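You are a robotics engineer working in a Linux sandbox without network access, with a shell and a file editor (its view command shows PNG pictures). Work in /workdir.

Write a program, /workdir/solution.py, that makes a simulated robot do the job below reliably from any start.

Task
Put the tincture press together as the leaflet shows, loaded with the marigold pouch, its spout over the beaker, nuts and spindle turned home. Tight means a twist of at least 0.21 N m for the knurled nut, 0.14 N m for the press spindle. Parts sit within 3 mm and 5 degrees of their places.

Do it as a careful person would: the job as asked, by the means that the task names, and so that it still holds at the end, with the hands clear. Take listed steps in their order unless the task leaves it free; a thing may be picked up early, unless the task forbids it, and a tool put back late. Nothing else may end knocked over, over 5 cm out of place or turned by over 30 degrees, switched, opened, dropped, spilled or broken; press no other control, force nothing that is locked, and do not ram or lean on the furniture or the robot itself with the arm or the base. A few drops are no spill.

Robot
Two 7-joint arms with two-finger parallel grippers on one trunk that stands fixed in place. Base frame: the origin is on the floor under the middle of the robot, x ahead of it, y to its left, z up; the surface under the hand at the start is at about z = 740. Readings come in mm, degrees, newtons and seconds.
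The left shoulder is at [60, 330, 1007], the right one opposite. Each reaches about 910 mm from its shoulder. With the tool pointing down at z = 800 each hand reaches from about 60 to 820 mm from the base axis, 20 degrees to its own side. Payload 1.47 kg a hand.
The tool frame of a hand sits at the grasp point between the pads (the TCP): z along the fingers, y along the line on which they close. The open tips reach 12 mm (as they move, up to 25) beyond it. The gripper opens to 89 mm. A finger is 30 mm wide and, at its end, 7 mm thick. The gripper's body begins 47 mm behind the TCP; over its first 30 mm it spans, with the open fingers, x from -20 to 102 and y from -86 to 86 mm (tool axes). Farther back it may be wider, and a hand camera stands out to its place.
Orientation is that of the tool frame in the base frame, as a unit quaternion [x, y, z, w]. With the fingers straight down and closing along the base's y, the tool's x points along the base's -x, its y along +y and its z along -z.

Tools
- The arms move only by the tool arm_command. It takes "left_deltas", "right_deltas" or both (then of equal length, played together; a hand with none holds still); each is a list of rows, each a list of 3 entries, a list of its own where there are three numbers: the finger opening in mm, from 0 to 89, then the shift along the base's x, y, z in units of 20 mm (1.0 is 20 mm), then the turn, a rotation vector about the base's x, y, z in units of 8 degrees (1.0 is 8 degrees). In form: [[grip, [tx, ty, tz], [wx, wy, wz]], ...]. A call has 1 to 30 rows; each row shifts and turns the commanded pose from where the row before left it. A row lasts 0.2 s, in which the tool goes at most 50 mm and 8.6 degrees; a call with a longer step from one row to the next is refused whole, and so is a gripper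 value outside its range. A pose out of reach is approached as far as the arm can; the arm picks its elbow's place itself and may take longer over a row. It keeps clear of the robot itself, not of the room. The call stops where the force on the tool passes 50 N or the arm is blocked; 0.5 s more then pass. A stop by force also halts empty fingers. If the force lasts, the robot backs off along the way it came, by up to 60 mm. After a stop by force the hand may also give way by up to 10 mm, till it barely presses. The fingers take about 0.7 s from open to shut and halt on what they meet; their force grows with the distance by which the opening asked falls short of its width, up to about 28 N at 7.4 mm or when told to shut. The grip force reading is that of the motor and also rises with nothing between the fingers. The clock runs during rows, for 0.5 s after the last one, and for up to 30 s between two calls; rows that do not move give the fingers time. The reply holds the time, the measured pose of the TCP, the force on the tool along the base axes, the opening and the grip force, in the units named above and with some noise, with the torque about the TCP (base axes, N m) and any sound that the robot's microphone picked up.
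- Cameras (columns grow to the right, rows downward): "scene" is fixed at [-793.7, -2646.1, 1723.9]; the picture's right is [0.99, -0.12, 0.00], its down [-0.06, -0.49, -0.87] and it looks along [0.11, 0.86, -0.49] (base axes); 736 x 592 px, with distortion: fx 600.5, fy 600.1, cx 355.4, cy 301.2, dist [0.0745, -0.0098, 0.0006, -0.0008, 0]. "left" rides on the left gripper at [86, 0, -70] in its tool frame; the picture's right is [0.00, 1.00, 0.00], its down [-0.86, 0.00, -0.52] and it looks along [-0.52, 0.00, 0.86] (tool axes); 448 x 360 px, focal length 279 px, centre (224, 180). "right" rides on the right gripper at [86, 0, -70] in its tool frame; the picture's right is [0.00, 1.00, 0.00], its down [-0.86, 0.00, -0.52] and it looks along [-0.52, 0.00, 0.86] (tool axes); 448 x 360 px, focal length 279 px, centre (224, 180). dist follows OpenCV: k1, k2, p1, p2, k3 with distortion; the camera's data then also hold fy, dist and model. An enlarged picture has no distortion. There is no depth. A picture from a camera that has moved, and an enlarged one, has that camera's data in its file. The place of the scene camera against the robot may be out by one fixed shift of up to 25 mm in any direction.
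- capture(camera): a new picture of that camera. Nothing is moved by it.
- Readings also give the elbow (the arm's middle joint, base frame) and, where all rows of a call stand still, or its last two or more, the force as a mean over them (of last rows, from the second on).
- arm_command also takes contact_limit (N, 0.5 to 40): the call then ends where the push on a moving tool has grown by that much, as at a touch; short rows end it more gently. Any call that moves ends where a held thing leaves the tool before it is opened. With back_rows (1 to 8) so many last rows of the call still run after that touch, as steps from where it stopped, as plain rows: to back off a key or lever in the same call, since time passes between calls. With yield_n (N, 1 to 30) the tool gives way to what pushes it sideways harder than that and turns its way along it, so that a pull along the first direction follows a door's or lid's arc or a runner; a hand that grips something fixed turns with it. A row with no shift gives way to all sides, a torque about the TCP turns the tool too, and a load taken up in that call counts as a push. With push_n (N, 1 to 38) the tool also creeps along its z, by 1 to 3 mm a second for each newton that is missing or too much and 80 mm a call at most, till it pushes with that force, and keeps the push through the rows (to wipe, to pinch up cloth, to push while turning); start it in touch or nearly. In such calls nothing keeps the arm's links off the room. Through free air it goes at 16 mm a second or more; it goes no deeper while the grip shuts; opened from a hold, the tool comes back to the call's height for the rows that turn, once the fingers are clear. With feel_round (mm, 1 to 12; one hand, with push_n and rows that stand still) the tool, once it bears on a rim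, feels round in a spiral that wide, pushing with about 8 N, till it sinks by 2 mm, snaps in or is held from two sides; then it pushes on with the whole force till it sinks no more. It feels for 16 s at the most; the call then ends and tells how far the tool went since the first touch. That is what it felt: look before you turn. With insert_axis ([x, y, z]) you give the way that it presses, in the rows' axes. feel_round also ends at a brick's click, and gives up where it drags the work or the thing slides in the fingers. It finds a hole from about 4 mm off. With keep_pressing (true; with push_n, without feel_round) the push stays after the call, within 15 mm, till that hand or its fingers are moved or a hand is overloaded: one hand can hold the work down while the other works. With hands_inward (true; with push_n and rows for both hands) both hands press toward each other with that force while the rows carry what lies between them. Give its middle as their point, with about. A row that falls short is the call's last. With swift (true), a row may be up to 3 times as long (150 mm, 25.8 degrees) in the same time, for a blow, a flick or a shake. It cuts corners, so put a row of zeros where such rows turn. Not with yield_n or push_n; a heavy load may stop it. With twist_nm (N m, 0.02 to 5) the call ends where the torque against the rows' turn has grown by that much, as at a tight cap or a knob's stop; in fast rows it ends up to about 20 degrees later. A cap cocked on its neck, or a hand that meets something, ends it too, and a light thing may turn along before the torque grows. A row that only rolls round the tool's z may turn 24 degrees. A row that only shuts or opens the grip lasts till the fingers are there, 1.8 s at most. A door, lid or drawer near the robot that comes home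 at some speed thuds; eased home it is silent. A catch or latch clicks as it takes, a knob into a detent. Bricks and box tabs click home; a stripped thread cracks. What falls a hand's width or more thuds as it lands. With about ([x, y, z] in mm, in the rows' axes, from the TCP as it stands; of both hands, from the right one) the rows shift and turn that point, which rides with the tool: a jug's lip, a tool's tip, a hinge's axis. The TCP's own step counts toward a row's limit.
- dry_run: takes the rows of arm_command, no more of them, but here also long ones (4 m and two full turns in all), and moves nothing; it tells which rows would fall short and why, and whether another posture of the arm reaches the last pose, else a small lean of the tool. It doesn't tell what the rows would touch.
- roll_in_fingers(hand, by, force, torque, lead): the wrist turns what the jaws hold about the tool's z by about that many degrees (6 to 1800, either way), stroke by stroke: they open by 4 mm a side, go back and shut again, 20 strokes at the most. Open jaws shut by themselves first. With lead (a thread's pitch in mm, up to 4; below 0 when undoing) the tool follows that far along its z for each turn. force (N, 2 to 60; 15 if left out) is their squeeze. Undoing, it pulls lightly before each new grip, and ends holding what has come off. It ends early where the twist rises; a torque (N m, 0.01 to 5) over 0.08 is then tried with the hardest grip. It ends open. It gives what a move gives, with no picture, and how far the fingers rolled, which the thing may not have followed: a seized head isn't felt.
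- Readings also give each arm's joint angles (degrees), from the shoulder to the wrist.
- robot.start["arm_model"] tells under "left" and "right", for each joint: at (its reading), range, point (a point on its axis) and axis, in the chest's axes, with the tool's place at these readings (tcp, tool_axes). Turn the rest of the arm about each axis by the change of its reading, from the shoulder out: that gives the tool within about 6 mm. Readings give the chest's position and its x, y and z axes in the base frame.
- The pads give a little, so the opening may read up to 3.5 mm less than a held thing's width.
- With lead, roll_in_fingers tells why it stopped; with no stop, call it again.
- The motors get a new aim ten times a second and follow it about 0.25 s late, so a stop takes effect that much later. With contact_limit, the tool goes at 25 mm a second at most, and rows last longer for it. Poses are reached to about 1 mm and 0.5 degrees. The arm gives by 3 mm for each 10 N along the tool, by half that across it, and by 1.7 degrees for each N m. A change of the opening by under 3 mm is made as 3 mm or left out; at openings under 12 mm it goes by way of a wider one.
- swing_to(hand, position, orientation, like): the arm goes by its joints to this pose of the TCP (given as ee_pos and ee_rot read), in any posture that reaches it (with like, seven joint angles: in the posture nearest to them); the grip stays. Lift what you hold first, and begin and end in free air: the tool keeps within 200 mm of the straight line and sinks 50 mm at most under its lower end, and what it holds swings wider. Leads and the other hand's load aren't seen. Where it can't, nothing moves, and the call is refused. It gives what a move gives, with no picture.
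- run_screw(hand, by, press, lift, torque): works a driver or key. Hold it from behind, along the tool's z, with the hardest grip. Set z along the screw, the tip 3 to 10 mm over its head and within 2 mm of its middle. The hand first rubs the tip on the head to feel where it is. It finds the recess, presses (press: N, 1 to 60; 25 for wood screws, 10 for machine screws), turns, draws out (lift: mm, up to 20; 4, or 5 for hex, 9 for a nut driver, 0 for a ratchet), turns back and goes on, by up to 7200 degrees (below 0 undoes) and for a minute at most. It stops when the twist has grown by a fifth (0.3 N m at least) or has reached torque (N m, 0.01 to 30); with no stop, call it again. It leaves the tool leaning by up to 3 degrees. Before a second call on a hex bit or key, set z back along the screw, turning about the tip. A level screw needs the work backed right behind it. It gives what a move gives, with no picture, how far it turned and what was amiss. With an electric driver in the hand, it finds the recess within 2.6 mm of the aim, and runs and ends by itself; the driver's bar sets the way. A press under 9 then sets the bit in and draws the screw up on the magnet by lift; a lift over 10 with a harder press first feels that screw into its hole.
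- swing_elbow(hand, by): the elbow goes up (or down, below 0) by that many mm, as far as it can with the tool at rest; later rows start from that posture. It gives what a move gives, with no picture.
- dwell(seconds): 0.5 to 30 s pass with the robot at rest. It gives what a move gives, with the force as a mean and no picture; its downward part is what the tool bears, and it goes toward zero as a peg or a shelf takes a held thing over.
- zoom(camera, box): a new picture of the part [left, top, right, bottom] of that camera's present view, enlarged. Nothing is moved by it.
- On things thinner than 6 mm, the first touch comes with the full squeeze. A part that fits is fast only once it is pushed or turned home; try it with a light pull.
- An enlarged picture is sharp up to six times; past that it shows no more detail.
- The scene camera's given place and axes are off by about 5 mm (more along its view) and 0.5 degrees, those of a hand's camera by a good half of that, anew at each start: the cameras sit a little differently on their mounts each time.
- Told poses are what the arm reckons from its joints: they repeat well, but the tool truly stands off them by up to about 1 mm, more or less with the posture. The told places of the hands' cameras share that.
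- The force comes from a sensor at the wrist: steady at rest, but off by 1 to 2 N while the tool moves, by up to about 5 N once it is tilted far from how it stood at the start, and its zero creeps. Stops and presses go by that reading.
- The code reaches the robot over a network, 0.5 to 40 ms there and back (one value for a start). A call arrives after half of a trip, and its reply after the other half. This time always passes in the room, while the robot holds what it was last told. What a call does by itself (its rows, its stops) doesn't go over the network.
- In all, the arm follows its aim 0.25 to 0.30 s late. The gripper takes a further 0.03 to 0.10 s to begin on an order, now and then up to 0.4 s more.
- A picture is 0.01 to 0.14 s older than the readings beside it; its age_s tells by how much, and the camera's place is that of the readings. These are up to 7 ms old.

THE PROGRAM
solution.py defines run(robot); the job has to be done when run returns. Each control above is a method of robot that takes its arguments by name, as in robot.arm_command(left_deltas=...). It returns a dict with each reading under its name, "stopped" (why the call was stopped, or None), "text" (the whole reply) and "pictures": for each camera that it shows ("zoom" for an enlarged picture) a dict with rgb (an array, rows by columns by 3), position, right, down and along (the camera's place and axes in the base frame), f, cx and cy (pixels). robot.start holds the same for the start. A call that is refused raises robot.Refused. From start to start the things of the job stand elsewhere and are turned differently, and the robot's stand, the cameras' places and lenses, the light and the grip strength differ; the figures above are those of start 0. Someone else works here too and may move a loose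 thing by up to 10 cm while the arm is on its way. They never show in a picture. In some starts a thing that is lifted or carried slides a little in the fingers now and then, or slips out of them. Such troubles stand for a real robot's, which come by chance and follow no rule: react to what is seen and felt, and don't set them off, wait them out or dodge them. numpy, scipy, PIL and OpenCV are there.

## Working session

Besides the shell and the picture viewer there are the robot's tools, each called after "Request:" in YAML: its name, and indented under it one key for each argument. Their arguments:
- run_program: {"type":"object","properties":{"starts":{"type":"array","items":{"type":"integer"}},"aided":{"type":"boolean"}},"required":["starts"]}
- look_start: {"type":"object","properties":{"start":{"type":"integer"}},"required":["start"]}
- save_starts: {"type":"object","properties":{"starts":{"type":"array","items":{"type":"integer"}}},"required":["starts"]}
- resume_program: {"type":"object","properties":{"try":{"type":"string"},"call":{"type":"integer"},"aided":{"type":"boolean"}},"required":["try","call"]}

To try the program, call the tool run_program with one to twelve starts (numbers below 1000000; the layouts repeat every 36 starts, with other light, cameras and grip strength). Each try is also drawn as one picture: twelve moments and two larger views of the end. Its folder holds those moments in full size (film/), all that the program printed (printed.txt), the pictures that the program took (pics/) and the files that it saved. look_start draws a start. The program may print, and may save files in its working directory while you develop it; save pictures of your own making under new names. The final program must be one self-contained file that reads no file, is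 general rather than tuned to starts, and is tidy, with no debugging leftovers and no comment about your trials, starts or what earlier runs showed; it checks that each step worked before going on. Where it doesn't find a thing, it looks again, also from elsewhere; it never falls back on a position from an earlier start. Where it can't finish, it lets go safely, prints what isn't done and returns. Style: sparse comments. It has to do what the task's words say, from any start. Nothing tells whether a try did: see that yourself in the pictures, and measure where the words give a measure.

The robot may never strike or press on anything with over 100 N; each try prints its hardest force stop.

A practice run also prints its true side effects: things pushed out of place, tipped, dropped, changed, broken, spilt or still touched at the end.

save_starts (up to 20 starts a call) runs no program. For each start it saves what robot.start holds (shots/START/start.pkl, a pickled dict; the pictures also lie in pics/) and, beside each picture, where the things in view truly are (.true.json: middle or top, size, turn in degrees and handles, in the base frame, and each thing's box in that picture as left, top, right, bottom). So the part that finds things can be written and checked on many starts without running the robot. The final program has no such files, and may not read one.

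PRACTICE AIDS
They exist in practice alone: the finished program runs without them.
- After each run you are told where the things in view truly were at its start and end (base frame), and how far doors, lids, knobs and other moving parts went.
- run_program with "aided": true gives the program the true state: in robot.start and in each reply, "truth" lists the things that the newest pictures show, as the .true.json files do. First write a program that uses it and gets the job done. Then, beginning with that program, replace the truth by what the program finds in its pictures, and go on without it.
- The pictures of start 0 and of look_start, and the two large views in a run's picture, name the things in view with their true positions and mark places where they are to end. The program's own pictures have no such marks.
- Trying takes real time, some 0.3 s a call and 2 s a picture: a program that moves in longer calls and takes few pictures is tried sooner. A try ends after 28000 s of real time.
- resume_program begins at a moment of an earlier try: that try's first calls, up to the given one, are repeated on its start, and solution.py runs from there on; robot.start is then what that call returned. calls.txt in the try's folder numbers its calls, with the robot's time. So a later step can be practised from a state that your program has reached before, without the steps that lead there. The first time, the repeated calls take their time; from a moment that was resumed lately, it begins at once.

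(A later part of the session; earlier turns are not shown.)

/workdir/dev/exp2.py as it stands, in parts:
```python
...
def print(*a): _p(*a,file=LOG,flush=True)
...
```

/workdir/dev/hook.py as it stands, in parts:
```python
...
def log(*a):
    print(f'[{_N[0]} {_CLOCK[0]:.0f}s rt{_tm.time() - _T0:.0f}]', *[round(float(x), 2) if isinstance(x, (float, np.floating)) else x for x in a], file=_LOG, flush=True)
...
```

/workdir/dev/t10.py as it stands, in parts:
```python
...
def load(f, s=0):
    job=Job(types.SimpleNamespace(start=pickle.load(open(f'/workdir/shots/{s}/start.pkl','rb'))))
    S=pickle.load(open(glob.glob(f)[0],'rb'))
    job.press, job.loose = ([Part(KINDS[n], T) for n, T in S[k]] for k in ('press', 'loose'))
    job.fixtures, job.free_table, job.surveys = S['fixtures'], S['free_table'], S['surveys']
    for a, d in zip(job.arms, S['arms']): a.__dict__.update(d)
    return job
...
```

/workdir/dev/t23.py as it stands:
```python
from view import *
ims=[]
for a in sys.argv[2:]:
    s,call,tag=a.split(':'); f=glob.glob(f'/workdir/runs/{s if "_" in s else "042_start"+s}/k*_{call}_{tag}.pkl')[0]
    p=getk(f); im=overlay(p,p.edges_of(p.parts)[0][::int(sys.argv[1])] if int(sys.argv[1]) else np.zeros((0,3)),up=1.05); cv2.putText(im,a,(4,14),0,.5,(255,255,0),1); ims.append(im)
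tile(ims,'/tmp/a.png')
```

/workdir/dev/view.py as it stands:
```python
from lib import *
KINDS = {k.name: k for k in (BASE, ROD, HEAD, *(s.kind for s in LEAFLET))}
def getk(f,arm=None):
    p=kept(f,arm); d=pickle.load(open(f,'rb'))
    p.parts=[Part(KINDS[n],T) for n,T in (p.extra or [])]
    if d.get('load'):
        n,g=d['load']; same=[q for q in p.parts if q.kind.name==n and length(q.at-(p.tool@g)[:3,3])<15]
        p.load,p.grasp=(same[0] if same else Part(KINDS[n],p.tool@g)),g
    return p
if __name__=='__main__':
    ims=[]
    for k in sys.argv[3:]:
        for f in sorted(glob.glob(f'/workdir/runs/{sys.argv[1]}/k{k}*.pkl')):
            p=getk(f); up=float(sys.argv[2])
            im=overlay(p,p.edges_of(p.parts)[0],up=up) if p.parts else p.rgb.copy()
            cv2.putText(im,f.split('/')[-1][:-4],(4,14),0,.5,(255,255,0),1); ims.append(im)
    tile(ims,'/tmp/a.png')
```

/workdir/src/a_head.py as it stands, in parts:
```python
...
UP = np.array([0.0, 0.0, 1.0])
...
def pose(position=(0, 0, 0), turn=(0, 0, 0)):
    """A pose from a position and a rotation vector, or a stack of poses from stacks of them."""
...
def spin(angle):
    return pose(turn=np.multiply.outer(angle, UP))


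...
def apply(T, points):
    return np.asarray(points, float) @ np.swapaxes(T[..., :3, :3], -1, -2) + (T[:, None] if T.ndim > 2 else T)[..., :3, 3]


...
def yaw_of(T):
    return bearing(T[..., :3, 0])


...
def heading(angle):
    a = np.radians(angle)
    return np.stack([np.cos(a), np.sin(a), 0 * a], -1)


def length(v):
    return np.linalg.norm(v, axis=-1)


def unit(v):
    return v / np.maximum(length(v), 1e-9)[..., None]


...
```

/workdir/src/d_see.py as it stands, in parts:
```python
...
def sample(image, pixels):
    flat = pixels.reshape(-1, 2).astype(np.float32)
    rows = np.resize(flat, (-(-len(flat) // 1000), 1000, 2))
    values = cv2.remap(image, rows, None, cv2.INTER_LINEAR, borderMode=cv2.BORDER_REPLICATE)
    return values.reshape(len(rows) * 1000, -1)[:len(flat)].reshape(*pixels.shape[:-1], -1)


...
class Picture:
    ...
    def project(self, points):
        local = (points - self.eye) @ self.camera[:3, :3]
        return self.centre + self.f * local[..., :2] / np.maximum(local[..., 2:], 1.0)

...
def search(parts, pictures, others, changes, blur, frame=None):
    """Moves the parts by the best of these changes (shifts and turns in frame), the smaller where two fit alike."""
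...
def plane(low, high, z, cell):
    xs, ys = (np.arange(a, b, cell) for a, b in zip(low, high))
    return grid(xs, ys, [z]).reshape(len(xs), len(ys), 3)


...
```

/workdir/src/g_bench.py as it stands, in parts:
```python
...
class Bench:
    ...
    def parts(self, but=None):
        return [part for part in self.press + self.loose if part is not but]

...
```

Request:
run_program:
  starts: [20,21,23,25,26,156]
  aided: true

```text
start 20: the program ran to its end; ended at 614 s after 629 calls; force stops 0; side effects: none; picture: runs/044_start20/film.png
truly, at the start (base frame, mm): small beaker middle [669.0, 33.0, 759.0], turned 79.0 degrees; juice pan middle [421.0, 143.0, 750.0], turned 13.0 degrees; drain plate middle [705.0, 251.0, 746.0], turned 107.0 degrees; press basket middle [616.0, 124.0, 771.0], turned -32.0 degrees; marigold pouch middle [498.0, 284.0, 761.0], turned -52.0 degrees; pressing plate middle [676.0, -39.0, 752.0], turned -95.0 degrees; spacer tube middle [588.0, -255.0, 804.0], turned -90.0 degrees; spacer tube middle [588.0, -310.0, 804.0], turned -90.0 degrees; crossbar middle [422.0, -278.0, 752.0], turned -122.0 degrees; handwheel middle [457.0, -503.0, 750.0], turned 117.0 degrees; knurled nut middle [346.0, -66.0, 748.0], turned -104.0 degrees; knurled nut middle [688.0, -250.0, 748.0], turned 44.0 degrees; press spindle middle [588.0, -380.0, 802.0], turned -90.0 degrees; press base middle [526.0, -80.0, 846.0], turned -90.0 degrees; leaflet middle [863.0, -43.0, 873.0], turned -90.0 degrees
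truly, at the end (base frame, mm): small beaker middle [669.0, 33.0, 759.0], turned 79.0 degrees; juice pan middle [421.0, 143.0, 750.0], turned 13.0 degrees; press basket middle [616.0, 124.0, 771.0], turned -32.0 degrees; marigold pouch middle [497.0, 281.0, 761.0], turned -42.0 degrees; pressing plate middle [676.0, -39.0, 752.0], turned -95.0 degrees; spacer tube middle [588.0, -255.0, 804.0], turned -90.0 degrees; spacer tube middle [588.0, -310.0, 804.0], turned -90.0 degrees; crossbar middle [422.0, -278.0, 752.0], turned -122.0 degrees; handwheel middle [457.0, -503.0, 750.0], turned 117.0 degrees; knurled nut middle [346.0, -66.0, 748.0], turned -104.0 degrees; press spindle middle [588.0, -380.0, 802.0], turned -90.0 degrees; press base middle [526.0, -80.0, 846.0], turned -90.0 degrees; sage jar middle [891.0, 426.0, 805.0], turned -88.0 degrees

start 21: the program ran to its end; ended at 702 s after 667 calls; force stops 0; side effects: none; picture: runs/044_start21/film.png
truly, at the start (base frame, mm): small beaker middle [697.0, -80.0, 759.0], turned -18.0 degrees; juice pan middle [390.0, 359.0, 750.0], turned -18.0 degrees; drain plate middle [558.0, 266.0, 746.0], turned 3.0 degrees; press basket middle [669.0, 134.0, 771.0], turned -129.0 degrees; marigold pouch middle [636.0, 361.0, 761.0], turned 101.0 degrees; pressing plate middle [351.0, -53.0, 752.0], turned -43.0 degrees; spacer tube middle [588.0, -105.0, 804.0], turned -90.0 degrees; spacer tube middle [588.0, -160.0, 804.0], turned -90.0 degrees; crossbar middle [734.0, -236.0, 752.0], turned 76.0 degrees; handwheel middle [510.0, -313.0, 750.0], turned -60.0 degrees; knurled nut middle [471.0, 224.0, 748.0], turned -112.0 degrees; knurled nut middle [488.0, -139.0, 748.0], turned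 -160.0 degrees; press spindle middle [588.0, -230.0, 802.0], turned -90.0 degrees; press base middle [526.0, 70.0, 846.0], turned -90.0 degrees
truly, at the end (base frame, mm): small beaker middle [697.0, -80.0, 759.0], turned -18.0 degrees; juice pan middle [390.0, 359.0, 750.0], turned -18.0 degrees; drain plate middle [558.0, 266.0, 746.0], turned 3.0 degrees; press basket middle [669.0, 134.0, 771.0], turned -129.0 degrees; marigold pouch middle [635.0, 361.0, 761.0], turned 101.0 degrees; pressing plate middle [351.0, -53.0, 752.0], turned -43.0 degrees; spacer tube middle [588.0, -105.0, 804.0], turned -90.0 degrees; spacer tube middle [588.0, -160.0, 804.0], turned -90.0 degrees; crossbar middle [734.0, -236.0, 752.0], turned 76.0 degrees; handwheel middle [510.0, -313.0, 750.0], turned -60.0 degrees; knurled nut middle [471.0, 224.0, 748.0], turned -112.0 degrees; knurled nut middle [488.0, -139.0, 748.0], turned -160.0 degrees; press spindle middle [588.0, -230.0, 802.0], turned -90.0 degrees; leaflet middle [847.0, 124.0, 873.0], turned -88.0 degrees; press base middle [526.0, 70.0, 846.0], turned -90.0 degrees; sage jar middle [891.0, 576.0, 805.0], turned -88.0 degrees

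start 23: the program ran to its end; ended at 626 s after 637 calls; force stops 0; side effects: none; picture: runs/044_start23/film.png
truly, at the start (base frame, mm): small beaker middle [552.0, 80.0, 759.0], turned -170.0 degrees; juice pan middle [557.0, 309.0, 750.0], turned 140.0 degrees; drain plate middle [818.0, -88.0, 746.0], turned -52.0 degrees; press basket middle [749.0, 223.0, 771.0], turned 13.0 degrees; marigold pouch middle [739.0, 462.0, 761.0], turned 42.0 degrees; pressing plate middle [766.0, 348.0, 752.0], turned 42.0 degrees; spacer tube middle [738.0, -155.0, 804.0], turned -90.0 degrees; spacer tube middle [738.0, -210.0, 804.0], turned -90.0 degrees; crossbar middle [649.0, -243.0, 752.0], turned -118.0 degrees; handwheel middle [480.0, -226.0, 750.0], turned 117.0 degrees; knurled nut middle [517.0, -121.0, 748.0], turned 19.0 degrees; knurled nut middle [507.0, -70.0, 748.0], turned -11.0 degrees; press spindle middle [738.0, -280.0, 802.0], turned -90.0 degrees; press base middle [676.0, 20.0, 846.0], turned -90.0 degrees
truly, at the end (base frame, mm): small beaker middle [552.0, 80.0, 759.0], turned -170.0 degrees; juice pan middle [557.0, 309.0, 750.0], turned 140.0 degrees; drain plate middle [818.0, -88.0, 746.0], turned -52.0 degrees; press basket middle [749.0, 223.0, 771.0], turned 13.0 degrees; marigold pouch middle [742.0, 462.0, 761.0], turned 36.0 degrees; pressing plate middle [766.0, 348.0, 752.0], turned 42.0 degrees; spacer tube middle [738.0, -155.0, 804.0], turned -90.0 degrees; spacer tube middle [738.0, -210.0, 804.0], turned -90.0 degrees; crossbar middle [649.0, -243.0, 752.0], turned -118.0 degrees; handwheel middle [480.0, -226.0, 750.0], turned 117.0 degrees; knurled nut middle [517.0, -121.0, 748.0], turned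 19.0 degrees; knurled nut middle [507.0, -70.0, 748.0], turned -11.0 degrees; press spindle middle [738.0, -280.0, 802.0], turned -90.0 degrees; sage jar middle [1041.0, 526.0, 805.0], turned -88.0 degrees; leaflet middle [992.0, 119.0, 873.0], turned -85.0 degrees

start 25: the program ran to its end; ended at 764 s after 767 calls; force stops 0; side effects: none; picture: runs/044_start25/film.png
truly, at the start (base frame, mm): small beaker middle [541.0, -57.0, 759.0], turned 27.0 degrees; juice pan middle [524.0, 303.0, 750.0], turned -88.0 degrees; drain plate middle [717.0, 265.0, 746.0], turned -27.0 degrees; press basket middle [815.0, 194.0, 771.0], turned -96.0 degrees; marigold pouch middle [637.0, 318.0, 761.0], turned 83.0 degrees; pressing plate middle [539.0, 104.0, 752.0], turned 89.0 degrees; spacer tube middle [738.0, -155.0, 804.0], turned -90.0 degrees; spacer tube middle [738.0, -210.0, 804.0], turned -90.0 degrees; crossbar middle [621.0, -316.0, 752.0], turned -98.0 degrees; handwheel middle [770.0, -386.0, 750.0], turned -140.0 degrees; knurled nut middle [528.0, -154.0, 748.0], turned 159.0 degrees; knurled nut middle [519.0, -316.0, 748.0], turned 93.0 degrees; press spindle middle [738.0, -280.0, 802.0], turned -90.0 degrees; press base middle [676.0, 20.0, 846.0], turned -90.0 degrees
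truly, at the end (base frame, mm): small beaker middle [541.0, -57.0, 759.0], turned 27.0 degrees; juice pan middle [524.0, 303.0, 750.0], turned -88.0 degrees; drain plate middle [717.0, 265.0, 746.0], turned -27.0 degrees; press basket middle [815.0, 194.0, 771.0], turned -96.0 degrees; marigold pouch middle [638.0, 317.0, 761.0], turned 80.0 degrees; pressing plate middle [539.0, 104.0, 752.0], turned 89.0 degrees; spacer tube middle [738.0, -155.0, 804.0], turned -90.0 degrees; spacer tube middle [738.0, -210.0, 804.0], turned -90.0 degrees; crossbar middle [621.0, -316.0, 752.0], turned -98.0 degrees; handwheel middle [770.0, -386.0, 750.0], turned -140.0 degrees; knurled nut middle [528.0, -154.0, 748.0], turned 159.0 degrees; knurled nut middle [519.0, -316.0, 748.0], turned 93.0 degrees; press spindle middle [738.0, -280.0, 802.0], turned -90.0 degrees; press base middle [676.0, 20.0, 846.0], turned -90.0 degrees

start 26: the program ran to its end; ended at 639 s after 625 calls; force stops 0; side effects: none; picture: runs/044_start26/film.png
truly, at the start (base frame, mm): small beaker middle [347.0, -225.0, 759.0], turned -4.0 degrees; juice pan middle [396.0, 139.0, 750.0], turned -2.0 degrees; drain plate middle [727.0, 172.0, 746.0], turned -140.0 degrees; press basket middle [551.0, 207.0, 771.0], turned 98.0 degrees; marigold pouch middle [398.0, 275.0, 761.0], turned -75.0 degrees; pressing plate middle [610.0, 76.0, 752.0], turned -49.0 degrees; spacer tube middle [588.0, -255.0, 804.0], turned -90.0 degrees; spacer tube middle [588.0, -310.0, 804.0], turned -90.0 degrees; crossbar middle [482.0, -341.0, 752.0], turned -66.0 degrees; handwheel middle [343.0, -354.0, 750.0], turned 135.0 degrees; knurled nut middle [336.0, -57.0, 748.0], turned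 -139.0 degrees; knurled nut middle [483.0, -511.0, 748.0], turned -125.0 degrees; press spindle middle [588.0, -380.0, 802.0], turned -90.0 degrees; press base middle [526.0, -80.0, 846.0], turned -90.0 degrees; leaflet middle [804.0, -146.0, 873.0], turned -82.0 degrees
truly, at the end (base frame, mm): small beaker middle [347.0, -225.0, 759.0], turned -4.0 degrees; juice pan middle [396.0, 139.0, 750.0], turned -2.0 degrees; drain plate middle [727.0, 172.0, 746.0], turned -140.0 degrees; press basket middle [551.0, 207.0, 771.0], turned 98.0 degrees; marigold pouch middle [399.0, 270.0, 761.0], turned -80.0 degrees; spacer tube middle [588.0, -255.0, 804.0], turned -90.0 degrees; spacer tube middle [588.0, -310.0, 804.0], turned -90.0 degrees; crossbar middle [482.0, -341.0, 752.0], turned -66.0 degrees; handwheel middle [343.0, -354.0, 750.0], turned 135.0 degrees; knurled nut middle [336.0, -57.0, 748.0], turned -139.0 degrees; knurled nut middle [483.0, -511.0, 748.0], turned -125.0 degrees; press spindle middle [588.0, -380.0, 802.0], turned -90.0 degrees; press base middle [526.0, -80.0, 846.0], turned -90.0 degrees

start 156: the program ran to its end; ended at 626 s after 597 calls; force stops 0; side effects: none; picture: runs/044_start156/film.png
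truly, at the start (base frame, mm): small beaker middle [411.0, 218.0, 759.0], turned -86.0 degrees; juice pan middle [361.0, 404.0, 750.0], turned -64.0 degrees; drain plate middle [566.0, 289.0, 746.0], turned -78.0 degrees; press basket middle [621.0, 112.0, 771.0], turned 133.0 degrees; marigold pouch middle [527.0, 411.0, 761.0], turned -106.0 degrees; pressing plate middle [342.0, -56.0, 752.0], turned -47.0 degrees; spacer tube middle [538.0, -105.0, 804.0], turned -90.0 degrees; spacer tube middle [538.0, -160.0, 804.0], turned -90.0 degrees; crossbar middle [444.0, -235.0, 752.0], turned 89.0 degrees; handwheel middle [317.0, -167.0, 750.0], turned 9.0 degrees; knurled nut middle [432.0, -91.0, 748.0], turned -144.0 degrees; knurled nut middle [598.0, -5.0, 748.0], turned -16.0 degrees; press spindle middle [538.0, -230.0, 802.0], turned -90.0 degrees; press base middle [476.0, 70.0, 846.0], turned -90.0 degrees; leaflet middle [807.0, 26.0, 873.0], turned -88.0 degrees
truly, at the end (base frame, mm): small beaker middle [411.0, 218.0, 759.0], turned -86.0 degrees; juice pan middle [361.0, 404.0, 750.0], turned -64.0 degrees; drain plate middle [566.0, 289.0, 746.0], turned -78.0 degrees; press basket middle [621.0, 112.0, 771.0], turned 133.0 degrees; marigold pouch middle [526.0, 412.0, 761.0], turned -112.0 degrees; pressing plate middle [342.0, -56.0, 752.0], turned -47.0 degrees; spacer tube middle [538.0, -105.0, 804.0], turned -90.0 degrees; spacer tube middle [538.0, -160.0, 804.0], turned -90.0 degrees; crossbar middle [444.0, -235.0, 752.0], turned 89.0 degrees; handwheel middle [317.0, -167.0, 750.0], turned 9.0 degrees; knurled nut middle [432.0, -91.0, 748.0], turned -144.0 degrees; press spindle middle [538.0, -230.0, 802.0], turned -90.0 degrees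; sage jar middle [841.0, 576.0, 805.0], turned -88.0 degrees; press base middle [476.0, 70.0, 846.0], turned -90.0 degrees
```

```bash
cd /workdir/runs; cat > ../dev/t29.py <<'E'
import glob,re,sys,collections,numpy as np
D=collections.defaultdict(list)
for f in sorted(glob.glob(f'/workdir/runs/{sys.argv[1]}/log.txt')):
    for l in open(f):
        m=re.search(r'DROP (\w+) \[(.*?)\] \[(.*?)\] tilt (\d+) (-?\d+) ([\d.]+) (.*)',l)
        if m: D[m[1]].append((*map(float,m[2].split()),*map(float,m[3].split()),int(m[5]),float(m[6]),m[7],f.split('/')[-2][9:]))
for k,v in sorted(D.items()):
    a=np.array([x[:4] for x in v]); r=np.hypot(*a[:,:2].T)
    print(k,len(v),'mean',a[:,:2].mean(0).round(1),'rms',np.sqrt((a[:,:2]**2).mean(0)).round(1),'r>2.3:',(r>2.3).sum(),'max',r.max().round(1),' '.join(f'{y:.0f}' for y in a[:,1]))
if len(sys.argv)>2:
    for k in sys.argv[2]:
        for x in D[k][::int(sys.argv[3])]: print(k,x[7],x[:2],x[2:4],x[4],x[5],x[6].replace(', ',' ')[:170])
E
python ../dev/t29.py "044*" ABC 3
```

```text
A 29 mean [ 0.2 -0.8] rms [0.9 2. ] r>2.3: 6 max 5.0 0 3 -4 0 0 -3 -2 -1 0 -4 0 1 1 1 -0 0 -4 -2 0 0 0 0 0 1 1 -4 -2 -2 -2
B 29 mean [-0.1 -0.6] rms [1.  1.6] r>2.3: 6 max 4.5 0 0 -1 -1 0 -2 -2 -2 -4 -0 3 1 -0 1 -0 -2 -2 1 0 -1 1 0 0 1 1 -3 -2 -2 -1
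C 28 mean [ 0.1 -0.6] rms [0.6 1.5] r>2.3: 2 max 5.0 -0 0 -1 0 0 -2 -2 -1 -1 -3 0 1 0 -0 0 -1 1 1 -1 1 0 0 1 -1 -2 0 -1 -5
D 29 mean [ 0.1 -1.1] rms [1.2 2.7] r>2.3: 8 max 7.1 1 -1 0 1 -1 -5 -5 -0 -7 -1 0 -1 0 1 4 -1 -7 0 1 -2 -5 0 0 0 -0 0 -4 -1 1
E 30 mean [-0.2 -0.9] rms [1.1 2.4] r>2.3: 9 max 6.4 0 -1 -0 -0 1 -5 -1 -0 0 -3 2 -1 -1 1 0 -1 -1 -1 -4 -2 0 0 1 6 0 -4 -2 -4 -1 -4
A 156 (0.0, 0.0) (-0.49, 0.73) -10 47.4 [(47.4 0.2) (47.4 0.2) (47.7 0.7) (55.5 0.8)]
A 156 (-1.0, 0.0) (-0.28, -0.1) 0 45.9 [(45.9 0.2) (45.9 0.2) (48.1 0.7) (55.9 0.8)]
A 20 (-0.35, -1.97) (-0.15, -2.63) -10 46.8 [(46.8 0.3) (46.8 0.3) (47.3 0.9) (55.2 1.0)]
A 20 (0.28, -4.11) (-0.25, -4.47) 0 46.8 [(46.8 0.4) (46.8 0.4) (47.3 0.9) (55.2 1.0)]
A 21 (0.76, 0.64) (0.06, 0.33) 0 46.5 [(46.5 0.2) (46.8 0.2) (47.1 0.8) (55.2 0.9)]
A 23 (0.87, 0.5) (0.11, 0.68) 10 46.4 [(46.4 0.2) (46.4 0.2) (46.8 0.8) (54.8 0.9)]
A 23 (0.0, 0.0) (-0.04, 0.16) 15 47.2 [(47.2 0.2) (47.2 0.2) (47.7 0.7) (55.6 0.8)]
A 25 (0.98, 0.18) (0.33, -0.59) 0 48.1 [(48.1 0.3) (48.1 0.3) (47.2 0.9) (55.2 1.0)]
A 26 (0.65, 0.76) (0.79, -0.85) -10 46.4 [(46.4 0.3) (46.4 0.2) (47.4 0.8) (55.0 0.8)]
A 26 (-1.01, -1.73) (0.13, -1.13) -10 47.7 [(47.7 0.3) (47.7 0.3) (48.0 0.7) (56.0 0.8)]
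B 156 (-0.98, 0.18) (-0.48, 0.4) 0 46.2 [(46.2 0.2) (48.1 0.8) (51.1 0.9) (54.0 0.9)]
B 156 (-0.0, -1.0) (-0.14, -0.63) 0 45.9 [(45.9 0.4) (48.1 0.9) (50.7 1.0) (54.0 1.1)]
B 20 (-0.35, -1.97) (0.54, -2.43) -10 46.8 [(46.8 0.2) (47.3 0.8) (50.4 0.9) (53.2 0.9)]
B 20 (-0.87, -0.5) (0.23, -0.77) -10 47.6 [(47.6 0.1) (47.6 0.6) (50.7 1.0) (53.5 1.0)]
B 21 (-0.87, -0.5) (-0.29, 0.26) 0 47.1 [(47.1 0.2) (48.0 0.8) (50.8 0.9) (53.9 0.9)]
B 23 (0.64, -2.14) (-0.93, -2.02) 10 47.2 [(47.2 0.2) (47.7 0.7) (50.8 0.8) (53.5 0.8)]
B 23 (0.0, 0.0) (0.1, -0.22) 10 46.4 [(46.4 0.2) (47.2 0.8) (51.2 0.9) (54.0 0.8)]
B 25 (0.0, 0.0) (0.59, -0.13) 0 47.2 [(47.2 0.4) (47.7 0.9) (50.4 1.0) (53.5 1.0)]
B 26 (-0.81, 1.16) (0.36, 0.82) -10 47.7 [(47.7 0.3) (47.7 0.8) (50.9 0.9) (54.1 0.9)]
B 26 (2.0, -2.0) (2.55, -2.56) -10 46.7 [(46.7 0.3) (47.4 0.8) (50.6 0.9) (53.1 0.9)]
C 156 (-0.99, -0.17) (0.07, -0.56) 0 47.7 [(46.2 0.8) (43.7 1.0) (55.5 1.0)]
C 156 (0.0, 0.0) (-0.11, 0.01) 0 47.7 [(46.2 0.8) (43.7 1.0) (55.5 1.0)]
C 20 (0.35, -1.97) (0.21, -2.46) -10 46.5 [(46.5 0.7) (43.1 0.8) (55.2 0.9)]
C 20 (-0.08, -3.16) (0.52, -3.79) -10 46.8 [(46.8 0.7) (43.7 0.9) (55.7 0.9)]
C 21 (0.0, 0.0) (0.52, -0.26) 0 46.5 [(46.5 0.8) (43.7 1.0) (55.5 1.0)]
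C 23 (1.0, -1.0) (0.11, -1.0) 10 47.7 [(46.4 0.8) (43.3 0.9) (55.2 1.0)]
C 23 (0.18, -0.98) (0.49, -0.72) 10 47.2 [(46.0 0.7) (42.8 0.8) (54.8 0.8)]
C 25 (0.94, 0.34) (1.3, 0.48) 5 47.2 [(46.0 0.7) (43.3 0.8) (55.2 0.8)]
C 26 (-0.26, -2.22) (0.98, -2.34) -10 46.1 [(46.4 0.8) (43.2 1.0) (55.0 1.0)]
C 26 (1.15, -4.87) (1.68, -5.31) -10 46.7 [(46.7 0.9) (44.2 1.0) (46.7 1.0) (44.2 1.0) (56.0 1.0)]
```

```bash
cd /workdir/dev; cat > t30.py <<'E'
from view import *
import re
import matplotlib
E
python -c "import matplotlib" 2>&1; cat > t30.py <<'E'
from view import *
import re
R=[]
for d in sorted(glob.glob(f'/workdir/runs/{sys.argv[1]}')):
    for l in open(d+'/log.txt'):
        m=re.match(r'\[(\d+) .*load marigold.*yaw (-?[\d.]+) tilt (\d+)/([\d.]+)',l)
        if m: call,yaw,tl=int(m[1]),float(m[2]),int(m[3])
        m=re.search(r'DROP (\w+) \[(.*?)\] \[(.*?)\] tilt (\d+) (-?\d+) ([\d.]+) (.*)',l)
        if m:
            T=pickle.load(open(glob.glob(f'{d}/k*_{call}_load.pkl')[0],'rb'))['tool']
            R.append((d[-3:],m[1],round(float((yaw-yaw_of(T))%360)),int(m[5]),float(m[6]),tl,*map(float,m[3].split())))
for r in sorted(R,key=lambda r:(r[0],r[2])): print(*r,end=' | ')
import pickle; pickle.dump(R,open('/tmp/R.pkl','wb'))
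E
python t30.py "044*" | fold -w 230; python t23.py 0 044_start26:113:hover 2>&1 | tail -1; ls ../runs/044_start26 | head -30
```

```text
Traceback (most recent call last):
  File "<string>", line 1, in <module>
    import matplotlib
ModuleNotFoundError: No module named 'matplotlib'
156 A 202 0 46.6 0 2.89 2.58 | 156 E 212 0 47.7 0 -0.18 -0.1 | 156 C 219 0 47.7 0 -0.11 0.01 | 156 C 222 -10 47.4 0 -0.18 0.27 | 156 B 228 0 47.4 0 -0.8 -1.08 | 156 B 233 0 46.6 0 -0.64 -0.08 | 156 E 237 0 46.2 0 -2.27 1.19 | 156 
C 241 -10 46.2 0 -0.46 -0.79 | 156 E 242 -10 46.2 0 -0.4 -0.72 | 156 D 243 0 46.2 0 -0.36 0.64 | 156 B 244 0 46.2 0 -0.48 0.4 | 156 E 249 0 45.9 0 -0.01 0.1 | 156 A 249 0 45.9 0 -0.28 -0.1 | 156 B 249 0 45.9 0 -0.14 -0.63 | 156 C 
249 0 46.2 0 0.56 -0.18 | 156 B 252 -10 46.2 0 0.35 -1.07 | 156 D 253 -10 46.2 0 -0.0 -1.09 | 156 A 258 -10 46.2 0 1.97 -0.22 | 156 D 259 0 46.6 0 -0.27 0.92 | 156 D 259 0 46.6 0 0.64 -0.84 | 156 D 261 0 47.4 0 -0.66 -0.55 | 156 C
 264 0 47.7 0 0.07 -0.56 | 156 A 274 -10 47.4 0 -0.49 0.73 | 156 E 278 0 47.7 0 -0.56 -0.6 | 156 A 301 0 46.6 0 0.03 -3.1 | t20 E 252 0 46.5 0 -0.54 -0.33 | t20 E 283 -10 46.5 0 2.09 0.03 | t20 B 287 -10 46.8 0 2.25 -2.48 | t20 D 
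288 -10 46.8 0 4.42 -4.91 | t20 C 296 -10 46.8 0 0.52 -3.79 | t20 A 297 -10 46.8 0 -0.15 -2.63 | t20 D 297 -10 46.8 0 -0.35 -6.15 | t20 B 298 -10 46.8 0 0.54 -2.43 | t20 D 299 -10 46.8 0 -0.4 -6.71 | t20 A 303 0 46.8 0 -0.25 -4.47
 | t20 E 306 0 46.5 0 -0.15 -4.39 | t20 B 310 -10 45.9 0 -1.81 -4.63 | t20 B 311 -10 45.9 0 -2.68 -2.79 | t20 D 312 -10 45.9 1 -2.27 0.24 | t20 E 316 -10 45.9 0 -1.83 -3.68 | t20 A 318 -10 46.5 0 -1.1 -2.18 | t20 C 318 -10 46.5 0 
0.35 -1.3 | t20 C 318 -10 46.5 0 0.21 -2.46 | t20 C 319 -10 46.5 0 0.56 -0.89 | t20 E 321 -10 46.5 0 0.23 -0.67 | t20 C 322 0 46.5 0 0.7 -0.62 | t20 D 326 -10 45.9 0 1.35 -1.3 | t20 A 331 -10 46.5 0 -0.1 -0.96 | t20 A 342 -10 47.3
 0 -0.01 -1.61 | t20 B 346 -10 47.6 0 0.23 -0.77 | t21 B 48 0 47.1 0 -0.29 0.26 | t21 A 55 0 46.5 0 0.06 0.33 | t21 C 59 0 46.5 0 -0.06 -0.33 | t21 D 59 0 45.9 0 -0.32 -0.1 | t21 A 59 0 46.5 0 -0.51 -0.68 | t21 E 61 0 46.5 0 0.22 
-0.3 | t21 C 69 0 46.5 0 0.52 -0.26 | t21 E 70 0 46.5 0 -0.66 2.72 | t21 E 71 0 46.5 0 -0.62 -0.82 | t21 D 78 0 46.8 0 0.29 0.96 | t21 A 79 0 47.1 0 0.28 0.61 | t21 C 84 0 47.7 0 0.31 0.01 | t21 B 85 0 47.7 0 0.97 0.04 | t21 C 86 
0 47.7 0 0.73 -0.13 | t21 B 119 -10 46.8 0 -0.17 3.58 | t21 E 144 5 46.5 0 0.28 0.35 | t21 D 153 0 46.8 0 -0.0 4.13 | t21 D 155 0 46.8 0 -0.07 0.37 | t21 E 157 0 47.1 0 0.07 -0.58 | t21 A 165 5 47.7 0 -0.1 0.65 | t21 B 166 5 47.7 
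0 0.25 0.87 | t21 B 170 0 48.0 0 0.12 0.45 | t21 C 170 0 48.0 0 0.43 0.9 | t21 D 170 0 48.0 0 -0.4 -1.75 | t23 D 1 10 46.4 0 -0.16 -0.84 | t23 E 6 10 46.8 0 1.27 -2.47 | t23 D 7 10 46.8 0 1.3 -2.21 | t23 B 10 5 46.8 0 0.51 -2.56 |
 t23 A 16 10 46.8 0 -0.29 -4.91 | t23 A 16 10 46.8 0 -0.16 -1.81 | t23 E 17 10 46.8 0 -0.09 -4.13 | t23 D 18 10 46.8 0 -2.02 -6.29 | t23 E 25 5 46.8 0 -1.26 -0.64 | t23 B 27 10 46.4 0 -0.58 0.84 | t23 D 29 10 46.8 0 0.31 0.79 | t2
3 C 30 10 46.8 0 0.4 1.22 | t23 B 32 10 47.2 0 -0.93 -2.02 | t23 C 36 10 47.2 0 0.95 0.03 | t23 D 36 5 47.7 0 1.12 0.04 | t23 C 41 10 47.7 0 0.11 -1.0 | t23 E 41 10 47.7 0 0.39 -0.58 | t23 C 46 10 47.2 0 -0.29 0.62 | t23 C 47 10 4
7.2 0 0.49 -0.72 | t23 A 52 10 46.4 0 -0.74 -0.78 | t23 B 55 10 46.4 0 0.41 -0.35 | t23 B 56 10 46.4 1 0.1 -0.22 | t23 E 65 10 46.4 0 0.41 -0.51 | t23 A 71 10 46.4 0 0.11 0.68 | t23 A 345 15 47.2 0 -0.04 0.16 | t25 B 48 0 47.2 0 0
.59 -0.13 | t25 E 52 0 46.8 0 -0.33 5.42 | t25 D 58 0 46.4 0 0.08 -0.59 | t25 A 58 0 46.4 0 -0.27 -0.07 | t25 E 61 0 46.4 0 0.25 -0.09 | t25 D 62 0 46.4 0 0.73 -0.36 | t25 A 67 5 46.4 0 0.27 -0.37 | t25 B 67 0 46.4 0 -0.27 0.26 | 
t25 E 69 0 46.4 0 0.22 -0.14 | t25 D 74 0 46.8 0 1.12 -5.68 | t25 E 79 0 47.2 0 0.55 0.33 | t25 E 81 0 47.2 0 0.28 0.44 | t25 A 83 0 47.7 0 1.0 0.0 | t25 C 83 0 47.7 0 1.17 0.48 | t25 A 89 0 48.1 0 0.33 -0.59 | t25 B 89 0 48.1 0 0
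.41 0.13 | t25 C 91 0 48.1 0 1.01 0.09 | t25 D 91 0 48.1 0 0.79 0.54 | t25 D 92 5 47.7 0 1.08 -0.81 | t25 A 92 0 48.1 0 -0.28 0.67 | t25 B 93 5 47.7 0 0.32 0.93 | t25 C 99 5 47.2 0 1.3 0.48 | t26 E 260 -10 46.7 0 -0.29 -4.85 | t26
 D 262 -10 46.7 0 -0.07 0.72 | t26 C 271 -10 47.7 0 -0.61 -0.08 | t26 B 275 -10 47.7 0 0.36 0.82 | t26 B 287 -10 46.7 0 2.27 -3.49 | t26 D 288 -10 46.7 0 2.47 -3.87 | t26 B 288 -10 46.7 0 2.55 -2.56 | t26 E 290 -10 46.7 0 2.21 -2.
24 | t26 E 297 -10 46.7 0 -0.08 -4.56 | t26 A 298 -10 46.7 0 -0.07 -1.79 | t26 A 300 -10 46.7 0 0.5 -2.57 | t26 E 304 -10 46.4 0 0.22 -4.91 | t26 C 305 -10 46.4 0 1.07 -2.5 | t26 A 306 -10 46.1 0 0.65 -3.61 | t26 C 306 -10 46.1 0 
0.98 -2.34 | t26 B 311 -10 46.1 0 -1.94 -3.16 | t26 E 318 -10 46.4 0 1.12 -1.16 | t26 D 329 -10 46.4 0 0.63 -0.91 | t26 A 335 -10 46.4 0 0.79 -0.85 | t26 C 337 -10 46.7 0 1.68 -5.31 | t26 B 338 -10 46.7 0 -0.13 -1.57 | t26 D 347 -
10 47.7 0 0.79 -0.59 | t26 A 349 -10 47.7 0 0.13 -1.13 | t26 C 349 -10 47.7 0 0.49 -0.62 | IndexError: list index out of range
calls.txt
film
film.png
k001_103_survey.pkl
k002_103_survey.pkl
k003_103_survey.pkl
k004_103_survey.pkl
k005_103_survey.pkl
k006_103_survey.pkl
k007_103_survey.pkl
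k008_103_survey.pkl
k009_109_hover.pkl
k010_112_low.pkl
k011_115_load.pkl
k012_128_hover.pkl
k013_131_low.pkl
k014_134_load.pkl
k015_147_hover.pkl
k016_150_low.pkl
k017_153_load.pkl
k018_165_hover.pkl
k019_168_low.pkl
k020_171_load.pkl
k021_183_hover.pkl
k022_186_low.pkl
k023_189_load.pkl
k024_202_hover.pkl
k025_205_low.pkl
k026_208_load.pkl
k027_221_hover.pkl
```

```bash
cd /workdir/dev; cat > t31.py <<'E'
from view import *
import re
ims=[]
for d in sorted(glob.glob('/workdir/runs/044*')):
    n=0
    for l in open(d+'/log.txt'):
        m=re.match(r'\[(\d+) .*\] (hover|low) marigold.*yaw (-?[\d.]+) tilt',l)
        if m and n<2:
            n+=1; p=getk(glob.glob(f'{d}/k*_{m[1]}_{m[2]}.pkl')[0]); part=p.parts[0]
            if m[2]=='low': im=cv2.resize(p.rgb,(400,400)); 
            else:
                T=pose(part.at)@spin(float(m[3])); pts=apply(T,plane((-34,-34),(34,34),36,.17).reshape(-1,3)).reshape(400,400,3); im=sample(p.rgb,p.project(pts)).transpose(1,0,2)[::-1].copy()
            im=(255*(im/255)**1.5).astype(np.uint8); ims.append(im)
ims=ims[::2]+ims[1::2]
cv2.imwrite('/tmp/a.png',np.vstack([np.hstack(ims[k:k+4]) for k in range(0,12,4)])[...,::-1])
E
python t31.py
```

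```text
(no output)
```

View /tmp/a.png

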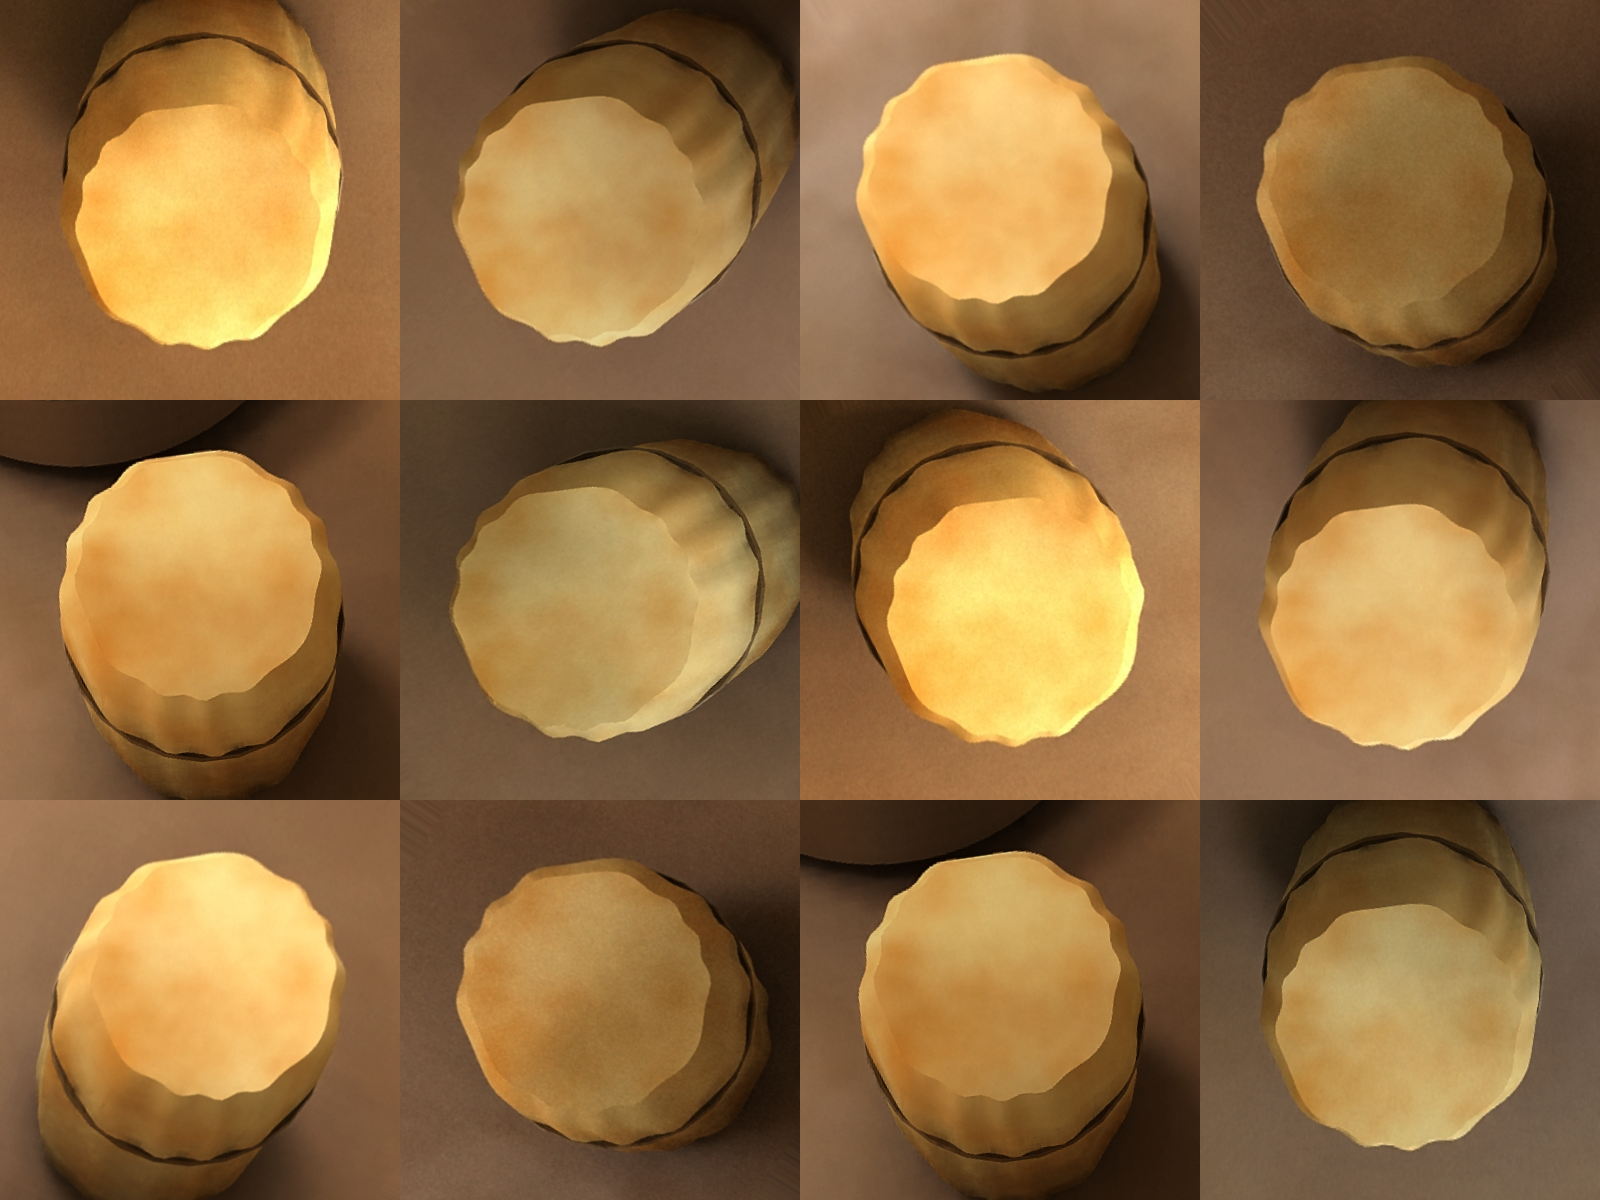

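```bash
cd /workdir/dev; cat > t32.py <<'E'
from view import *
import re
def cases(pat,step=1):
    for d in sorted(glob.glob('/workdir/runs/'+pat)):
        n=0
        for l in open(d+'/log.txt'):
            m=re.match(r'\[(\d+) .*\] hover marigold.*ERR.*yaw (-?[\d.]+) tilt 0',l)
            if m:
                n+=1
                if n%step==0:
                    p=getk(glob.glob(f'{d}/k*_{m[1]}_hover.pkl')[0]); yield d,p,p.parts[0],float(m[2])
if __name__=='__main__':
    A=np.arange(0,360,2.); rs=np.arange(17,23.5,.05); S=0; prof=[]
    for d,p,part,yaw in cases('044*',2):
        T=pose(part.at)@spin(yaw); pts=apply(T,(heading(A)[:,None]*rs[:,None]+42.3*UP).reshape(-1,3)).reshape(len(A),len(rs),3)
        im=sample(p.tone,p.project(pts)); g=length(np.gradient(ndimage.gaussian_filter1d(im,2,axis=1),axis=1))
        far=heading(A+yaw)@unit((p.eye-part.at)*(1,1,0))>-0.1
        r=rs[g.argmax(1)]; r[~far]=np.nan; prof.append(r)
    prof=np.array(prof); r=np.nanmedian(prof,0); print(np.isnan(r).sum()); ok=~np.isnan(r)
    r=np.interp(A,A[ok],r[ok],period=360); F=np.fft.rfft(r)/len(r)
    for k in range(22): print(k,round(abs(F[k])*(2 if k else 1),2),round(np.degrees(np.angle(F[k]))),end=' | ')
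    print(); print(r.round(1))
E
python t32.py 2>&1 | tail -20; python - <<'E'
import glob,pickle,numpy as np
for f in sorted(glob.glob('/workdir/runs/04[13]*/state_5_*')):
    S=pickle.load(open(f,'rb')); P=dict(S['press']); b=P['press base'][:2,3]; ax=np.array([round((b[0]-8)/50)*50+8,round((b[1]-20)/50)*50+20])
    print(f.split('/')[3],(b-ax).round(1),(P['press basket'][:2,3]-ax).round(1),(P['marigold pouch'][:2,3]-ax).round(1))
E
```

```text
0
0 20.06 0 | 1 0.22 147 | 2 0.33 -59 | 3 0.29 107 | 4 0.22 -114 | 5 0.2 48 | 6 0.15 -164 | 7 0.12 -103 | 8 0.06 136 | 9 0.04 -123 | 10 0.29 -50 | 11 0.06 108 | 12 0.07 -107 | 13 0.17 43 | 14 0.09 -160 | 15 0.07 -18 | 16 0.15 -56 | 17 0.08 -79 | 18 0.06 92 | 19 0.17 -138 | 20 0.02 42 | 21 0.01 140 | 
[20.  20.2 20.3 20.4 20.4 20.2 20.  19.8 19.7 19.7 19.8 20.1 20.2 20.5 20.4 20.2 20.  19.8 19.6 19.7 19.9 20.2 20.4 20.5 20.4 20.2 20.  19.8 19.7 19.7 19.7 19.8 20.
 20.1 20.3 20.4 20.4 20.4 20.4 20.3 20.2 20.1 20.1 19.9 19.8 19.7 19.6 19.5 19.5 19.5 19.5 19.6 19.7 19.8 19.9 20.  20.2 20.3 20.3 20.2 20.1 19.9 19.8 19.5 19.4 19.4
 19.6 19.8 20.  20.1 20.1 20.  19.8 19.6 19.4 19.4 19.6 19.8 20.1 20.2 20.2 20.  19.7 19.5 19.4 19.4 19.5 19.8 19.9 20.1 20.2 20.1 20.3 22.2 20.5 20.3 20.5 22.1 20.9
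 22.  20.8 19.7 19.7 21.4 21.5 21.7 21.6 21.6 21.8 22.  22.2 22.1 20.5 20.4 20.3 20.2 20.  19.8 19.7 19.5 19.4 19.4 19.5 19.6 19.9 20.1 20.2 20.2 20.1 19.9 19.7 19.5
 19.5 19.6 19.9 20.1 20.2 20.3 20.1 19.9 19.7 19.5 19.5 19.8 20.1 20.2 20.4 20.3 20.2 20.1 20.  19.8 19.6 19.5 19.5 19.5 19.6 19.7 19.8 20.  20.1 20.2 20.3 20.4 20.4
 20.4 20.3 20.3 20.2 20.1 20.  19.9 19.8 19.7 19.6 19.5 19.5 19.6 19.7 19.8]
041_start153 [1.6 1. ] [3.3 0.9] [0.8 0.3]
041_start156 [-0.1 -0.4] [-0.7 -0.8] [ 2.  -0.6]
041_start157 [-0.2 -2.3] [ 0.3 -3.6] [ 2.3 -2.6]
041_start158 [ 0.1 -0.3] [ 2. -2.] [ 3.  -2.5]
041_start159 [ 0.9 -0.7] [ 2.3 -1.8] [ 2.5 -3.5]
041_start160 [0.4 0.6] [1.5 1.4] [ 2.3 -0.6]
041_start161 [0.6 0.9] [0.8 1.3] [-0.2  1.8]
041_start191 [0.  0.2] [-1.1 -0.1] [-3.6 -1.4]
043_start19 [ 0.4 -0.1] [ 1.6 -0.4] [4.  0.8]
043_start20 [0.5 0.1] [ 0.8 -0.1] [1.3 1.3]
043_start21 [-0.2  0.1] [ 1.5 -1.4] [ 0.9 -2.6]
043_start23 [0.6 0.4] [2.3 1.3] [3.6 3. ]
043_start24 [-0.1 -0.6] [ 0.7 -1.3] [3.1 0.8]
043_start25 [0.8 0.2] [ 1.2 -0.4] [2.6 2.6]
043_start26 [-0.4  0.2] [ 0.1 -1.1] [2.7 0.6]
043_start27 [-0.5  1.2] [-1.5  1.3] [-0.8  3.8]
043_start28 [ 0.7 -0.3] [ 1.6 -1.4] [ 2.8 -1.4]
```

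```bash
cd /workdir/dev; cat > t33.py <<'E'
from t32 import *
from scipy.optimize import least_squares
A=np.arange(0,360,2.); rs=np.arange(18.6,21.2,.05); prof=[]
for d,p,part,yaw in cases('044*',2):
    T=pose(part.at)@spin(yaw); pts=apply(T,(heading(A)[:,None]*rs[:,None]+42.3*UP).reshape(-1,3)).reshape(len(A),len(rs),3)
    im=sample(p.tone,p.project(pts)); g=length(np.gradient(ndimage.gaussian_filter1d(im,2,axis=1),axis=1))
    far=heading(A+yaw)@unit((p.eye-part.at)*(1,1,0))>-0.1
    r=rs[g.argmax(1)]; r[~far]=np.nan; prof.append(r)
r=np.nanmedian(prof,0); t=np.radians(A); best=[]
def model(x,k,m): return x[0]+x[1]*np.cos(t)+x[2]*np.sin(t)+x[3]*np.sin(k*t+x[4]+x[5]*np.sin(m*t+x[6]))
for k in (12,13,14):
  for m in (2,3,4):
    for d in range(6):
      for c in range(6):
        s=least_squares(lambda x:model(x,k,m)-r,[19.9,0,0,.4,d,1.5,c],loss='soft_l1',f_scale=.1); best.append((s.cost,k,m,s.x))
best.sort(key=lambda b:b[0]); print(best[0],[b[:3] for b in best[::30][:4]]); print((model(best[0][3],*best[0][1:3])-r).round(1))
E
python t33.py
```

```text
(np.float64(0.23713695519421063), 13, 3, array([19.81,  0.09,  0.06,  0.39,  2.23,  1.98,  4.7 ])) [(np.float64(0.23713695519421063), 13, 3), (np.float64(2.235363523718952), 14, 2), (np.float64(2.259566077796224), 14, 2), (np.float64(2.4824925909496236), 13, 3)]
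[ 0.   0.1  0.1  0.1  0.1  0.1  0.  -0.   0.  -0.   0.   0.   0.1  0.1  0.1 -0.  -0.1 -0.  -0.1 -0.  -0.1 -0.  -0.  -0.  -0.1 -0.  -0.  -0.  -0.1 -0.1 -0.1 -0.1 -0.1
 -0.1 -0.1 -0.1 -0.1 -0.1 -0.1 -0.1 -0.1 -0.  -0.1 -0.   0.   0.   0.   0.   0.1  0.1  0.   0.   0.  -0.  -0.  -0.  -0.  -0.   0.   0.   0.   0.   0.1  0.1  0.   0.
 -0.  -0.  -0.   0.   0.1  0.1  0.1  0.1  0.  -0.  -0.1 -0.  -0.1  0.1  0.1  0.1  0.1  0.   0.   0.   0.   0.   0.  -0.   0.   0.   0.   0.1  0.  -0.   0.   0.1  0.
  0.   0.   0.   0.1  0.  -0.  -0.  -0.2 -0.1 -0.1 -0.1 -0.   0.  -0.  -0.  -0.1 -0.  -0.  -0.1 -0.  -0.  -0.1 -0.   0.   0.   0.   0.1 -0.   0.  -0.  -0.1 -0.1 -0.1
 -0.1 -0.1  0.  -0.   0.  -0.1 -0.  -0.1 -0.1 -0.   0.  -0.  -0.   0.  -0.  -0.  -0.  -0.  -0.  -0.   0.   0.   0.1  0.1  0.1  0.1  0.1  0.1  0.1  0.1  0.   0.   0.
 -0.   0.  -0.   0.  -0.  -0.   0.   0.   0.   0.1  0.   0.   0.   0.1  0.1]
```

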